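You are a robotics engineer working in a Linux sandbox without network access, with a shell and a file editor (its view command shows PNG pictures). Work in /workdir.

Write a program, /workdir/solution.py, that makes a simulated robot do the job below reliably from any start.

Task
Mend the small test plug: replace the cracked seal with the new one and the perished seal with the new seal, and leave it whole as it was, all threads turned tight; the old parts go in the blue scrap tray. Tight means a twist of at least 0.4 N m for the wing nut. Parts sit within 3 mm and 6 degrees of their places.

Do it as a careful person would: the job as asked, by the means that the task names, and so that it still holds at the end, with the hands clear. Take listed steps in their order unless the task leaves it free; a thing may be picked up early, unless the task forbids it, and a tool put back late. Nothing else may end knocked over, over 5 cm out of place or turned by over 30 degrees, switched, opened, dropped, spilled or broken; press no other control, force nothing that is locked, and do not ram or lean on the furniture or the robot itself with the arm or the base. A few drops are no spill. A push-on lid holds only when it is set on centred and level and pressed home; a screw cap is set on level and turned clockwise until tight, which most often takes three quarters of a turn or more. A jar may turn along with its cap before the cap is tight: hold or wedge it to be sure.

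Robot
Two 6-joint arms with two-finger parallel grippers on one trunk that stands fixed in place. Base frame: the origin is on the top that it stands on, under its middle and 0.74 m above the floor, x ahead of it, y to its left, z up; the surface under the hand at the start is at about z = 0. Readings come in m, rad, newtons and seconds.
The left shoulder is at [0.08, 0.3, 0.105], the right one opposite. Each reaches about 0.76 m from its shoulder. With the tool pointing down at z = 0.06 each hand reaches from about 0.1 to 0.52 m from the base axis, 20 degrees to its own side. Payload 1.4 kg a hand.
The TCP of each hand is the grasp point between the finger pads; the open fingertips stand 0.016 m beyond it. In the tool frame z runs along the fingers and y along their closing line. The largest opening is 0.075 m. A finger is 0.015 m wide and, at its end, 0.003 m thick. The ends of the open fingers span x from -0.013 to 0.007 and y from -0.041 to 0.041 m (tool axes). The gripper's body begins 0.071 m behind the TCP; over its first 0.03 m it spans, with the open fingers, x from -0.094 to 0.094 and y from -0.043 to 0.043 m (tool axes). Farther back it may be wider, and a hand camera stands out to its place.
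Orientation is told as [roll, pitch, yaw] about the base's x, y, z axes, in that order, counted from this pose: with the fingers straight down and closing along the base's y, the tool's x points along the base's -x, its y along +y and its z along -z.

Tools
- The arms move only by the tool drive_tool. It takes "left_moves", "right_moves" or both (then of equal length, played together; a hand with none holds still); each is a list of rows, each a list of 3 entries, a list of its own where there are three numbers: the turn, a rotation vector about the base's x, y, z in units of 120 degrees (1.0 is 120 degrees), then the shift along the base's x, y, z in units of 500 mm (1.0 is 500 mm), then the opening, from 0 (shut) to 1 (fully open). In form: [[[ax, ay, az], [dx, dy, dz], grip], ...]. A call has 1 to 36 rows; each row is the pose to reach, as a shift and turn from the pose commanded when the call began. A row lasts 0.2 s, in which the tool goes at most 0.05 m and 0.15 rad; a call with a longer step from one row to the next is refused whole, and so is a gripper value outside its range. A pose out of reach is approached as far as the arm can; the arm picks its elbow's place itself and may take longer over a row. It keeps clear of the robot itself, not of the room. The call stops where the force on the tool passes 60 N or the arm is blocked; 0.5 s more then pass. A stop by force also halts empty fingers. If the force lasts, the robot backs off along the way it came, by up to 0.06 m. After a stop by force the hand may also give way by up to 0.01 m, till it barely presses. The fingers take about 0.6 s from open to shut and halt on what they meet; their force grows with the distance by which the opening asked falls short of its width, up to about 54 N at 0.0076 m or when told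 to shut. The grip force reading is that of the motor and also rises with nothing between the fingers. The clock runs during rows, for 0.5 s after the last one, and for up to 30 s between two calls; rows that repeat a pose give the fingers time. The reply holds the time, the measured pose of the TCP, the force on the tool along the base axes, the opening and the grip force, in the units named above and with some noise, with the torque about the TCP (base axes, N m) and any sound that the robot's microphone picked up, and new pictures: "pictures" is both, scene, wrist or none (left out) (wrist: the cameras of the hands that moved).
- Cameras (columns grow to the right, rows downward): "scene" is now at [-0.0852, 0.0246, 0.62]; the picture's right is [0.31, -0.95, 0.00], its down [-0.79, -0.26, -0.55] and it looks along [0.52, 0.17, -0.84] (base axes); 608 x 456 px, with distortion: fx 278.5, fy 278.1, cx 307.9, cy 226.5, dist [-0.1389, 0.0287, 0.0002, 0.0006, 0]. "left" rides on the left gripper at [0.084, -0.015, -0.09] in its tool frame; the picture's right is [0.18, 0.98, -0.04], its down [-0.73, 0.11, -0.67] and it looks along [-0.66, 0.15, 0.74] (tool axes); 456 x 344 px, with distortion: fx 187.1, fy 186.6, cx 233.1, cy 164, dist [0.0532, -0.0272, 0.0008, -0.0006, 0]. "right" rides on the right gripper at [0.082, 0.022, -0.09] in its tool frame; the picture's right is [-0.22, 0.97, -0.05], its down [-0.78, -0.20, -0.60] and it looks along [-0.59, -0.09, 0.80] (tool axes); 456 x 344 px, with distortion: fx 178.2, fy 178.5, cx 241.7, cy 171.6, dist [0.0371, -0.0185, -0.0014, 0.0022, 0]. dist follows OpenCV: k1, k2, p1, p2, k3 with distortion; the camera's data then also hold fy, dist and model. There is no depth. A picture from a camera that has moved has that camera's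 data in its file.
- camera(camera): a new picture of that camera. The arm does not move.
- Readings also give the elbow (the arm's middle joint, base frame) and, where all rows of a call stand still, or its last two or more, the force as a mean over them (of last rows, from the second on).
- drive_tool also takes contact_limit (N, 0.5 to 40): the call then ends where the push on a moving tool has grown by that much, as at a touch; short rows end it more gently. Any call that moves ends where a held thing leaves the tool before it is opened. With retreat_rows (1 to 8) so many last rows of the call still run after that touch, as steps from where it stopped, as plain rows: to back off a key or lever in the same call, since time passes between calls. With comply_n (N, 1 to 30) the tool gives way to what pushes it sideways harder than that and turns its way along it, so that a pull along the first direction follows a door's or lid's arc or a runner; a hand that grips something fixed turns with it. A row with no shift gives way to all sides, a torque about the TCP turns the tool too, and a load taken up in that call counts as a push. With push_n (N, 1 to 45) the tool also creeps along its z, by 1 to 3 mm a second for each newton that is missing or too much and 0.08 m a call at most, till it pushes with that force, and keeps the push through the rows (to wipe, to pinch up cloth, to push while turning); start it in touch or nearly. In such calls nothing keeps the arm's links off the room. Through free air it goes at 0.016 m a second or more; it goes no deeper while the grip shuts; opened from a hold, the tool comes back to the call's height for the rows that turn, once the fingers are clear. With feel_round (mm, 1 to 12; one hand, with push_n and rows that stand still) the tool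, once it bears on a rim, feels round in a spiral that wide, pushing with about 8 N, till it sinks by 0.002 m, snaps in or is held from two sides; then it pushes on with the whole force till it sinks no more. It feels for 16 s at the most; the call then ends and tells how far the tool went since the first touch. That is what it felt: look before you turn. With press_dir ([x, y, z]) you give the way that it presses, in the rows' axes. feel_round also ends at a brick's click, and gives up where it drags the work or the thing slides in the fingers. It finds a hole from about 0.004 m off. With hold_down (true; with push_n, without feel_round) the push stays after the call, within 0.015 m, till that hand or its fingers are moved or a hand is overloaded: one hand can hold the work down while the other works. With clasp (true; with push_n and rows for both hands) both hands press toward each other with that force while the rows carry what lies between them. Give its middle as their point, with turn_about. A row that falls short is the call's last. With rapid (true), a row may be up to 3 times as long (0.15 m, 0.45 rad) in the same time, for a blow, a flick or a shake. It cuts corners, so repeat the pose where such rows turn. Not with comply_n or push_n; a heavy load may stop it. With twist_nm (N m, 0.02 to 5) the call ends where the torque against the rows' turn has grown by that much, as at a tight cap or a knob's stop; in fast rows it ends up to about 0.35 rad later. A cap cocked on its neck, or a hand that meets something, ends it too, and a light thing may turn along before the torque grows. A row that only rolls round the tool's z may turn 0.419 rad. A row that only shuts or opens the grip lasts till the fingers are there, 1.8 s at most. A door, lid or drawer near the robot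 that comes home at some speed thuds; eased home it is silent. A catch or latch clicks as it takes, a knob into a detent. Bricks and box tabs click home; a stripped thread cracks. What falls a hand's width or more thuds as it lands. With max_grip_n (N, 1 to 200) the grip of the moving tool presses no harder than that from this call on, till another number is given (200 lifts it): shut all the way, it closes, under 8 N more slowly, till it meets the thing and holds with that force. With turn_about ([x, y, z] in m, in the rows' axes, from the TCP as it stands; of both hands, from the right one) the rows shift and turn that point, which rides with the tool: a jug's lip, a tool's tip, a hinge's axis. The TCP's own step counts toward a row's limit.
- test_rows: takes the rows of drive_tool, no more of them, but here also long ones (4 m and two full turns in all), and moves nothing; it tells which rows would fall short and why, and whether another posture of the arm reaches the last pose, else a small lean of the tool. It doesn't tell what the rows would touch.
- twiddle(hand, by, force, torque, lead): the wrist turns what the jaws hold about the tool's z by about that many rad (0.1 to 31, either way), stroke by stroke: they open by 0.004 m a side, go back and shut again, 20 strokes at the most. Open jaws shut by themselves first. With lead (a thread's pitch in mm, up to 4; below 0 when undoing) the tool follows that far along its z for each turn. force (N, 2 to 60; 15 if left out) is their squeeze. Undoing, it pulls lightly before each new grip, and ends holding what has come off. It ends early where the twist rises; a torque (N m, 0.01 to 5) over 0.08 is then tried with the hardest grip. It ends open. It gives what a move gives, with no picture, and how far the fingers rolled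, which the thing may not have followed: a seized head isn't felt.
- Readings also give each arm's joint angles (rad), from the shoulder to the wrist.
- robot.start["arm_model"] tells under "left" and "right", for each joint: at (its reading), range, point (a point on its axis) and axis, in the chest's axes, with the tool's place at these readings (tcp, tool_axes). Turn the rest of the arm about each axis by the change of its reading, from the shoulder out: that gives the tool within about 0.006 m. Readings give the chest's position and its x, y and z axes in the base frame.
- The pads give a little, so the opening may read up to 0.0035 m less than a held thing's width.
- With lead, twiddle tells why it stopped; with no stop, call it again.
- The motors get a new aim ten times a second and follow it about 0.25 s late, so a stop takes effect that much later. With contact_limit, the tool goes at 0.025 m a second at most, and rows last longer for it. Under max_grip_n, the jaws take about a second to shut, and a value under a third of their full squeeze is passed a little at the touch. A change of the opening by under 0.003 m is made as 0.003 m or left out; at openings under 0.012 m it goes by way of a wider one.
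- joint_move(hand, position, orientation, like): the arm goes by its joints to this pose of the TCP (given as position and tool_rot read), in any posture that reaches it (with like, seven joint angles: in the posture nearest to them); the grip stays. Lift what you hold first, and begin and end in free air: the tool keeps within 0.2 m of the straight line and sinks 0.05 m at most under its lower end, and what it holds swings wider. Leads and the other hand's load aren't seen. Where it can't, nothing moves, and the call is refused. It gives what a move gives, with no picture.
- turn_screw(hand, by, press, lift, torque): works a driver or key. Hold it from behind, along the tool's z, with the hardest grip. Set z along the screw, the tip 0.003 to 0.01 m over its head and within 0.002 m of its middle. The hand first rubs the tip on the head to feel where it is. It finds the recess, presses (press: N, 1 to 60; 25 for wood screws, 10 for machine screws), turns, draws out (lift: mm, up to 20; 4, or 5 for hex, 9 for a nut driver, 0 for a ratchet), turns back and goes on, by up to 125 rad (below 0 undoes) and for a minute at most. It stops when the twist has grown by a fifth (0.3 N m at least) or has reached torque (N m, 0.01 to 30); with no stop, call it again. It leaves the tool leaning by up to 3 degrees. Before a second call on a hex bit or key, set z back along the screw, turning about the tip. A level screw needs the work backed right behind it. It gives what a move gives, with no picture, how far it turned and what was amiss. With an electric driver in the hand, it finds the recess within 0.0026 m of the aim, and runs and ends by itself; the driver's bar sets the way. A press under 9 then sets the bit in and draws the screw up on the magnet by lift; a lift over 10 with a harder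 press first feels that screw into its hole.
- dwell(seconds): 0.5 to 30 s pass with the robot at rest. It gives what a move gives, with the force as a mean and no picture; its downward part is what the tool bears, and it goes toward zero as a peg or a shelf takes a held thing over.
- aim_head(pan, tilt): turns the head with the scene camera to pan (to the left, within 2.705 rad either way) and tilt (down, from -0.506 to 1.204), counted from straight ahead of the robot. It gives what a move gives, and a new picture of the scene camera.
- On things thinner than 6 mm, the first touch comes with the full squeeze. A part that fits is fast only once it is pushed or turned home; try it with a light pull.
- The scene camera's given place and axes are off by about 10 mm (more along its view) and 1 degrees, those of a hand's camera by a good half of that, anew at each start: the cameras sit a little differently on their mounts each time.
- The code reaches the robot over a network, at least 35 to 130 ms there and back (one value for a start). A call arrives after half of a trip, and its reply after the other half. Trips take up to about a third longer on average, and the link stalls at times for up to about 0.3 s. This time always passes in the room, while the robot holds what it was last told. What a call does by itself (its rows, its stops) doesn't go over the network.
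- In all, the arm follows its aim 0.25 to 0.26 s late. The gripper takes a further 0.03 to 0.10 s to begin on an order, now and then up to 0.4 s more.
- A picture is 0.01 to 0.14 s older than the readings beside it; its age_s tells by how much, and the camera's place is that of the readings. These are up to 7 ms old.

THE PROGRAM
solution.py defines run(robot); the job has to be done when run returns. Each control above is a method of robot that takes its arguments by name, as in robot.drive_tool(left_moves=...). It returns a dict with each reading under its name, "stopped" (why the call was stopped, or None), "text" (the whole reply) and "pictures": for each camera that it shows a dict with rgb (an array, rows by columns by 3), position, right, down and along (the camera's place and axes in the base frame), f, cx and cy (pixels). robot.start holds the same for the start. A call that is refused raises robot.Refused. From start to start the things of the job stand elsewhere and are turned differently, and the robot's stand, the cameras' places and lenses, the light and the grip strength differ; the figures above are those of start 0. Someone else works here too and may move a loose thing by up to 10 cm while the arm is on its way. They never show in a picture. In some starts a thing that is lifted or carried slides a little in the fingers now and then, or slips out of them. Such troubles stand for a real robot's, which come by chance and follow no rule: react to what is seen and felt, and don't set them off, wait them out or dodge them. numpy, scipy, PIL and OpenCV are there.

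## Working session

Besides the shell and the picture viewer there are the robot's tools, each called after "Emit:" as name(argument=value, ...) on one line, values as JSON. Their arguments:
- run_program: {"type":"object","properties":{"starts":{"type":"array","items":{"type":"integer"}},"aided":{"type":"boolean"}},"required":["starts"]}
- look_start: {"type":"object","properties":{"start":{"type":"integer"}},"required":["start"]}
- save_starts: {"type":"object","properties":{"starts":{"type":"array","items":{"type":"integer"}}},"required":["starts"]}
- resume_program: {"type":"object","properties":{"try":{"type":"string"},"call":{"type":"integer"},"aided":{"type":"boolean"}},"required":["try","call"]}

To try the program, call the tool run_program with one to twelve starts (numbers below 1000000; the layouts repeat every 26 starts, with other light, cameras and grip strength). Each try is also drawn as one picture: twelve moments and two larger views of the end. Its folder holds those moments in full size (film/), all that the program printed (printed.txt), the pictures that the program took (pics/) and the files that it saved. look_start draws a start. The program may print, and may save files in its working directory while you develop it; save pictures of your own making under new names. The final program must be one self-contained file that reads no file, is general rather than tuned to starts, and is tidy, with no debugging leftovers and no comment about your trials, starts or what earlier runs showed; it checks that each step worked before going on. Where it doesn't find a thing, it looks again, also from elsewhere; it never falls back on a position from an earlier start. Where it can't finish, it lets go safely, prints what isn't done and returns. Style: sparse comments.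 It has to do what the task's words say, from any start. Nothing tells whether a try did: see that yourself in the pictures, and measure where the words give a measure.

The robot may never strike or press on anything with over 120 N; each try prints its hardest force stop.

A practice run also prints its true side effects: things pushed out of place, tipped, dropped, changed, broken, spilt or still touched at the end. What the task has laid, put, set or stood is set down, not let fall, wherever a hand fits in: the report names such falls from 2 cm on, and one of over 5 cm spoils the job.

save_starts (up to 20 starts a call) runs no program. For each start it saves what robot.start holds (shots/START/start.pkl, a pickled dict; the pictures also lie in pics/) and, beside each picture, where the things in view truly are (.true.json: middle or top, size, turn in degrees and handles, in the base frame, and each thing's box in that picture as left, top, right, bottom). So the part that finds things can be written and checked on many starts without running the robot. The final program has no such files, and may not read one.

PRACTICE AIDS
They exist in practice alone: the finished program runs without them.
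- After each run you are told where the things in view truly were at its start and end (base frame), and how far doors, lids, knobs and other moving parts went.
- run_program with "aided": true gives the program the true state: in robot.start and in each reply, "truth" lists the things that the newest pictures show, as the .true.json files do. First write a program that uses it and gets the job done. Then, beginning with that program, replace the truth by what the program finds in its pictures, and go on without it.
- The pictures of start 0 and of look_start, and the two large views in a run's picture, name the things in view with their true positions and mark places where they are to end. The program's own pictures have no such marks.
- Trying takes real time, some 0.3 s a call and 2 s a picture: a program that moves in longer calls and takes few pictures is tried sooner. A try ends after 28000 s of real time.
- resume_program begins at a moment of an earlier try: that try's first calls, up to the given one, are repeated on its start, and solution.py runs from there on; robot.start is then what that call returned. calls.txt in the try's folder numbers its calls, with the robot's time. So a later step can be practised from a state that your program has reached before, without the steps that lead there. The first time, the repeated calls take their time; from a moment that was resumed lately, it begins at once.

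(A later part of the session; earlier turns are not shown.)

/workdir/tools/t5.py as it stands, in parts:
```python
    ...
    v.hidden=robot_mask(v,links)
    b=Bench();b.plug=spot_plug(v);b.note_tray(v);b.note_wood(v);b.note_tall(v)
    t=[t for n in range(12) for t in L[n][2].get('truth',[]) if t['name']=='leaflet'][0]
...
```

View /workdir/view/a.png

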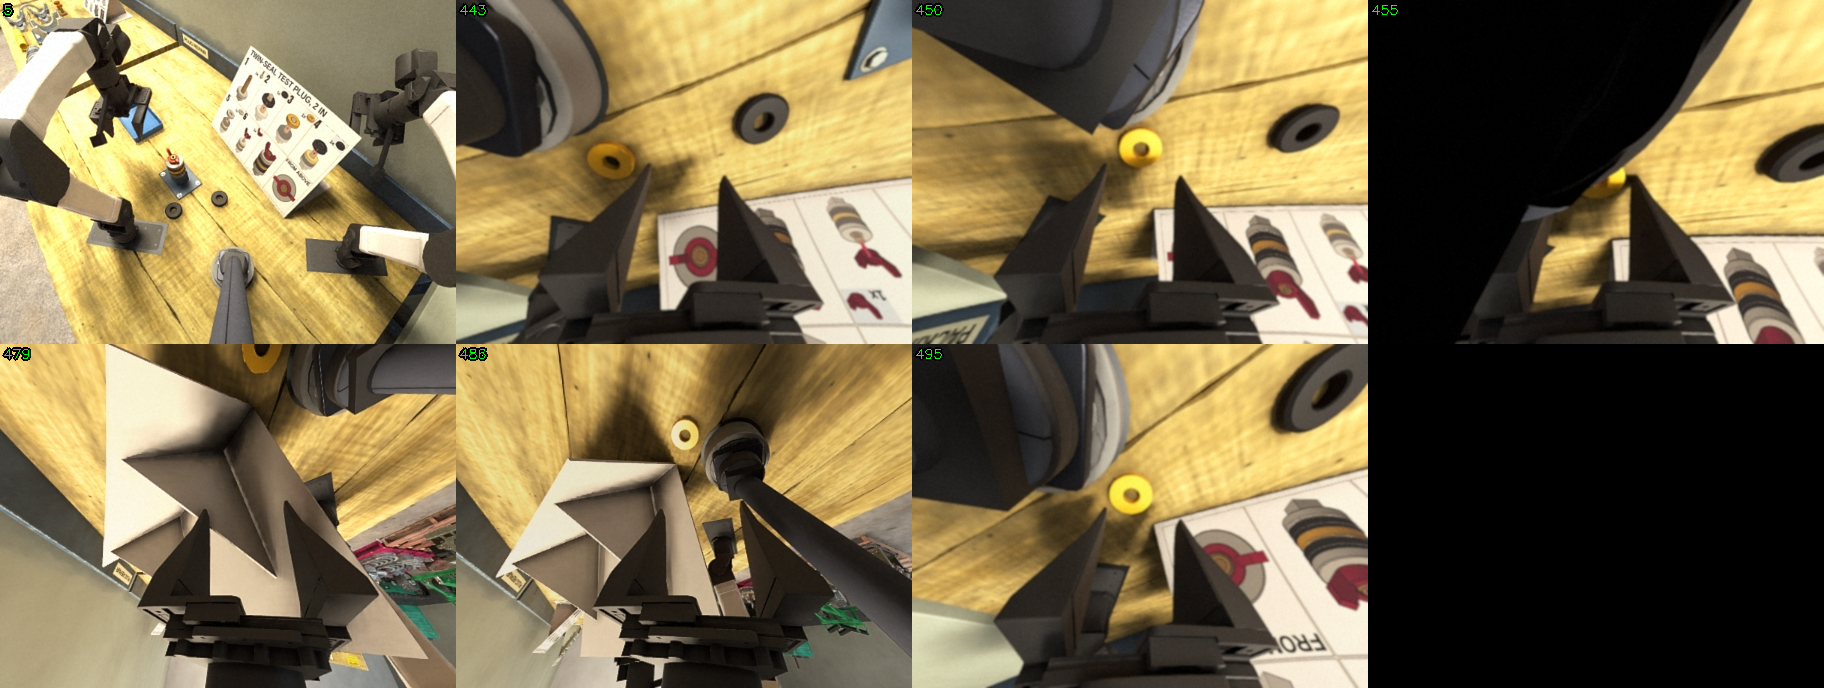

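```bash
cd /workdir && grep -c aim_head runs/024_start86/calls.txt; head -8 runs/024_start86/calls.txt | cut -c1-100; sed -i "s/b.plug=spot_plug(v);/b.plug=np.r_[thing(L[0][2],'wing nut')[0]['centre'][:2],STEM];/" tools/t5.py && python3 tools/t5.py | tail -18
```

```text
4
1 0.1 s camera
2 0.2 s camera
3 1.4 s drive_tool
4 2.9 s drive_tool
5 4.1 s drive_tool
6 5.5 s drive_tool
7 7.0 s aim_head
8 8.4 s aim_head
8 z0.05: old  144 new  130 false 0.00 z0.15: old  153 new  108 false 0.00 z0.24: old  168 new   87 false 0.00
9 z0.05: old   77 new   76 false 0.00 z0.15: old   75 new   71 false 0.00 z0.24: old   94 new   60 false 0.00
10 z0.05: old   99 new  100 false 0.00 z0.15: old   91 new   89 false 0.00 z0.24: old   94 new   76 false 0.00
11 z0.05: old   19 new   -2 false 0.00 z0.15: old   36 new    9 false 0.00 z0.24: old   42 new   16 false 0.00
12 z0.05: old   19 new    4 false 0.02 z0.15: old   49 new  -15 false 0.01 z0.24: old   76 new  -22 false 0.01
13 z0.05: old    6 new    1 false 0.00 z0.15: old   28 new    9 false 0.00 z0.24: old   56 new   12 false 0.00
14 z0.05: old   19 new    5 false 0.00 z0.15: old   41 new   -2 false 0.00 z0.24: old   68 new   -3 false 0.00
15 z0.05: old   23 new   14 false 0.00 z0.15: old   39 new   13 false 0.00 z0.24: old   64 new   12 false 0.00
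16 z0.05: old   35 new    7 false 0.00 z0.15: old   57 new   -6 false 0.00 z0.24: old   97 new  -20 false 0.00
17 z0.05: old   38 new   37 false 0.00 z0.15: old   61 new   42 false 0.00 z0.24: old   78 new   47 false 0.00
18 z0.05: old    9 new  -16 false 0.00 z0.15: old   39 new   -6 false 0.00 z0.24: old   31 new    2 false 0.00
19 z0.05: old   32 new   19 false 0.00 z0.15: old   49 new   37 false 0.01 z0.24: old   52 new   44 false 0.02
20 z0.05: old   19 new  -12 false 0.00 z0.15: old   56 new  -17 false 0.00 z0.24: old   61 new  -25 false 0.01
21 z0.05: old   33 new   24 false 0.04 z0.15: old   54 new   24 false 0.03 z0.24: old   61 new   30 false 0.02
22 z0.05: old   23 new   21 false 0.00 z0.15: old   29 new    2 false 0.00 z0.24: old   52 new  -10 false 0.00
23 z0.05: old  266 new  249 false 0.00 z0.15: old  285 new  227 false 0.00 z0.24: old  292 new  205 false 0.00
24 z0.05: old   24 new   20 false 0.09 z0.15: old   39 new   18 false 0.08 z0.24: old   55 new   12 false 0.06
25 z0.05: old   19 new   14 false 0.00 z0.15: old   28 new   24 false 0.00 z0.24: old   50 new   27 false 0.00
```

View /workdir/view/a.png

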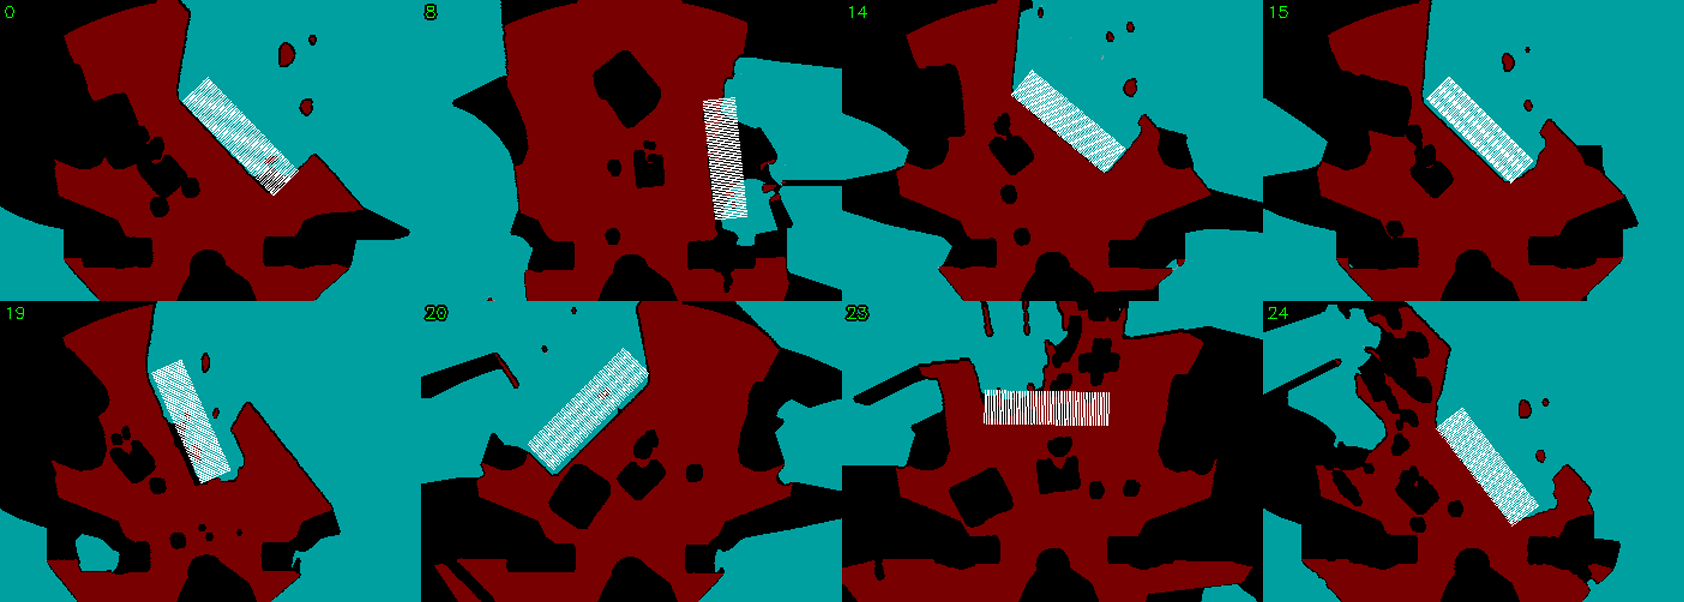

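```bash
cd /workdir && ls && wc -l src/*.py solution.py && cat mk.sh build.sh && cat src/geo.py src/dev.py
```

```text
build.sh
mk.sh
pics
runs
shots
solution.py
src
start0
tools
view
   212 src/arm.py
    76 src/arm0.py
    36 src/base0.py
    45 src/dev.py
    22 src/e1.py
    26 src/e2.py
    17 src/e3.py
    36 src/e4.py
    50 src/e5.py
    36 src/e6.py
    18 src/e7.py
   160 src/geo.py
   437 src/hands.py
   557 src/job.py
    81 src/loc0.py
    76 src/scene.py
    64 src/see0.py
   315 src/sight.py
   295 src/survey.py
  2090 solution.py
  4649 total
./build.sh geo dev survey sight scene arm hands job
sed -i "s/^DROP_RATE = .*/DROP_RATE = ${1:-0.0}/" solution.py
python3 -c "import ast;ast.parse(open('/workdir/solution.py').read())"
#!/bin/bash
# usage: build.sh file...   (joins src files into solution.py)
cd /workdir/src; for f in "$@"; do grep -v -E '^from (geo|survey|see0|arm0|sight|arm|scene|job|hands) import' $f.py; done > ../solution.py
import cv2
import numpy as np
from scipy import ndimage, optimize
from scipy.spatial.transform import Rotation

cv2.setNumThreads(1)

DOWN = np.diag([-1.0, 1.0, -1.0])
UP = np.array([0.0, 0.0, 1.0])
SPAN = 0.075        # widest opening
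TIP = 0.016         # fingertips beyond the TCP


def rotv(v):
    return cv2.Rodrigues(np.asarray(v, float))[0]


def logr(R):
    return Rotation.from_matrix(R).as_rotvec()


def rz(a):
    return rotv([0.0, 0.0, a])


def norm(v):
    return float(np.linalg.norm(v))


def wrap(a, period=2 * np.pi):
    return (a + period / 2) % period - period / 2


def skew(v):
    v = np.asarray(v)
    S = np.zeros(v.shape + (3,))
    S[..., 0, 1], S[..., 0, 2], S[..., 1, 2] = -v[..., 2], v[..., 1], -v[..., 0]
    return S - np.swapaxes(S, -1, -2)


class Pose:
    def __init__(self, R=np.eye(3), p=np.zeros(3)):
        self.R, self.p = np.array(R, float), np.array(p, float)

    def __matmul__(self, other):
        return Pose(self.R @ other.R, self.R @ other.p + self.p)

    def __call__(self, points):
        return np.asarray(points) @ self.R.T + self.p

    def inv(self):
        return Pose(self.R.T, -self.R.T @ self.p)

    def nudged(self, d):
        return Pose(rotv(d[3:6]) @ self.R, self.p + d[:3])

    def minus(self, other):
        return np.r_[self.p - other.p, logr(self.R @ other.R.T)]


class Lens:
    def __init__(self, picture):
        self.f = np.array([picture["f"], picture.get("fy", picture["f"])])
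        self.c = np.array([picture["cx"], picture["cy"]]) - 0.5
        self.dist = np.array(picture.get("dist", np.zeros(5)), float)
        self.size = np.array(picture["rgb"].shape[1::-1])
        k1, k2, _, _, k3 = self.dist
        r = np.linspace(0, 3, 600)
        bent = r * (1 + k1 * r**2 + k2 * r**4 + k3 * r**6)
        flat = np.nonzero(np.diff(bent) < 0.1 * r[1])[0]
        n = flat[0] if len(flat) else len(r)
        self.r, self.bent = r[:n], bent[:n]

    def _tangential(self, x, y):
        p1, p2 = self.dist[2:4]
        r2 = x * x + y * y
        return 2 * p1 * x * y + p2 * (r2 + 2 * x * x), p1 * (r2 + 2 * y * y) + 2 * p2 * x * y

    def pixels(self, points):
        z = np.maximum(points[..., 2], 1e-4)
        x, y = points[..., 0] / z, points[..., 1] / z
        r2 = x * x + y * y
        k1, k2, _, _, k3 = self.dist
        gain = np.where(r2 < self.r[-1] ** 2, 1 + r2 * (k1 + r2 * (k2 + r2 * k3)), 1.5)
        tx, ty = self._tangential(np.clip(x, -3, 3), np.clip(y, -3, 3))
        return np.stack([x * gain + tx, y * gain + ty], -1) * self.f + self.c

    def rays(self, pixels):
        seen = (np.asarray(pixels, float) - self.c) / self.f
        xy = seen
        for _ in range(3):
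            radial = seen - np.stack(self._tangential(xy[..., 0], xy[..., 1]), -1)
            bent = np.maximum(np.linalg.norm(radial, axis=-1, keepdims=True), 1e-9)
            xy = radial * np.interp(bent, self.bent, self.r) / bent
        return np.concatenate([xy, np.ones_like(xy[..., :1])], -1)

    def outline(self, points):
        """The pixels that a convex solid covers."""
        mask, ahead = np.zeros(self.size[::-1], np.uint8), points[points[:, 2] > 0.005]
        if len(ahead) > 2:
            cv2.fillConvexPoly(mask, cv2.convexHull(np.clip(self.pixels(ahead), -3e3, 3e3).round().astype(np.int32)), 1)
        return mask > 0


def camera_pose(picture):
    u, _, vt = np.linalg.svd(np.array([picture["right"], picture["down"], picture["along"]]).T)
    return Pose(u @ vt, picture["position"])


class View:
    """A picture with the pose of its camera."""

    def __init__(self, picture, pose=None):
        self.rgb = np.ascontiguousarray(picture["rgb"])
        self.lens = Lens(picture)
        self.pose = pose or camera_pose(picture)
        self.hidden = np.zeros(self.rgb.shape[:2], bool)
        self.wood = self.grain = self.q = self.gap = self.tool = None
        self.free, self.agreed = True, 0

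    def pixels(self, points):
        return self.lens.pixels(self.pose.inv()(points))

    def outline(self, points):
        return self.lens.outline(self.pose.inv()(points))

    def on_level(self, pixels, z):
        d = self.lens.rays(pixels) @ self.pose.R.T
        return self.pose.p + d * (z - self.pose.p[2]) / np.minimum(d[..., 2:], -1e-3)


class Chain:
    """Kinematics of one arm."""

    def __init__(self, model, chest):
        use = [i for i, axis in enumerate(model["axis"]) if norm(axis) > 0.5]
        self.use = use
        self.at = np.array(model["at"])[use]
        self.limits = np.array(model["range"])[use]
        self.points = np.array(model["point"])[use] + chest
        self.axes = np.array([np.array(model["axis"][i]) / norm(model["axis"][i]) for i in use])
        u, _, vt = np.linalg.svd(np.array(model["tool_axes"]).T)
        self.tool = Pose(u @ vt, np.array(model["tcp"]) + chest)
        self.foot = self.points[0, :2]

    def _walk(self, q):
        T, points, axes = Pose(), [], []
        for point, axis, angle in zip(self.points, self.axes, q - self.at):
            points.append(T(point))
            axes.append(T.R @ axis)
            R = rotv(axis * angle)
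            T = T @ Pose(R, point - R @ point)
        return T @ self.tool, np.array(points), np.array(axes)

    def joints(self, q):
        return self._walk(q)[1]

    def forward(self, q):
        T, points, axes = self._walk(q)
        return T, np.vstack([np.cross(axes, T.p - points).T, axes.T])
import pickle as _pk, builtins as _bi
_LOG = open("trace.txt", "w")
_R = []
def dbg(*a):
    with np.printoptions(precision=2, suppress=True, linewidth=250, legacy="1.25"):
        _bi.print(_R[0].n, *[round(float(x), 3) if isinstance(x, (float, np.floating)) else x for x in a], file=_LOG, flush=True)
def truth(name):
    name = "new seal" if "new" in name else name
    return [(t["centre"], t.get("yaw"), t.get("tilt")) for t in _R[0].truth if t["name"] == name and "centre" in t]
DROP_RATE = 0.0
class Rec:
    job = None
    def inject(s, kw):
        job = s.job
        if not job or not job.held or DROP_RATE == 0: return None
        key = job.arm.name + "_moves"; rows = kw[key]; part = job.held
        if not hasattr(s.__class__, "rng"): s.__class__.rng = np.random.default_rng(int(s.start["pictures"]["scene"]["rgb"].sum())); s.__class__.drops = []
        from_plug = norm((job.arm.pose.p - job.bench.plug)[:2])
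        topple = part.kind == "nut" and from_plug > 0.12 and 0.04 < job.arm.pose.p[2] < 0.07 and "topple" not in s.drops
        if not topple and (len(rows) < 4 or s.drops.count(part.name) > 1 or s.rng.random() > DROP_RATE * min(len(rows), 16) / 16): return None
        g, z = rows[0][2], [0, 0, 0]
        if topple:
            s.drops.append("topple")
            axis = rz(job.arm.azimuth(job.arm.pose.p) + s.rng.uniform(-0.8, 0.8)) @ [0, -1.15 / 2.094, 0]
            out = [[(axis * i / 9).tolist(), [0, 0, 0.012 * i], g] for i in range(1, 10)]
            s._r.drive_tool(**{key: out + [out[-1][:2] + [1.0]] * 3 + [r[:2] + [1.0] for r in out[::-1]] + [[z, z, 1.0]]})
        else:
            s.drops.append(part.name)
            s._r.drive_tool(**{key: rows[:s.rng.integers(1, len(rows) + 1)]})
            s._r.drive_tool(**{key: [[z, z, min(g + 0.2, 1)]]})
        out = dict(s._r.drive_tool(**{key: [[z, z, g]] * 2}))
        out["stopped"] = "the held thing left the tool"; s.truth = out.get("truth", s.truth)
        dbg("DROP", part.name, "topple" * int(topple), out[job.arm.name + "_position"], truth(part.name))
        return out
    def __init__(s, robot):
        s._r = robot; s._f = open("log.pkl", "wb"); s.n = 0; s.start = robot.start; s.Refused = robot.Refused; s.tag = ""; s.truth = []
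        _pk.dump(("start", {}, robot.start, ""), s._f); _R.append(s)
    def __getattr__(s, name):
        def f(**kw):
            out = (name == "drive_tool" and s.inject(kw)) or getattr(s._r, name)(**kw); s.n += 1; s.truth = out.get("truth", s.truth)
            _pk.dump((name, kw, {k: v for k, v in out.items() if k != "arm_model"}, s.tag), s._f); s._f.flush()
            extra = [l[:200] for l in out["text"].split("\n") if not l.startswith(("left_", "right_", "t:", "chest", "head", "every row", "taken", "left joints allow", "right joints allow"))]
            if extra and name != "camera": dbg("      >>", name, *extra)
            return out
        return f
```

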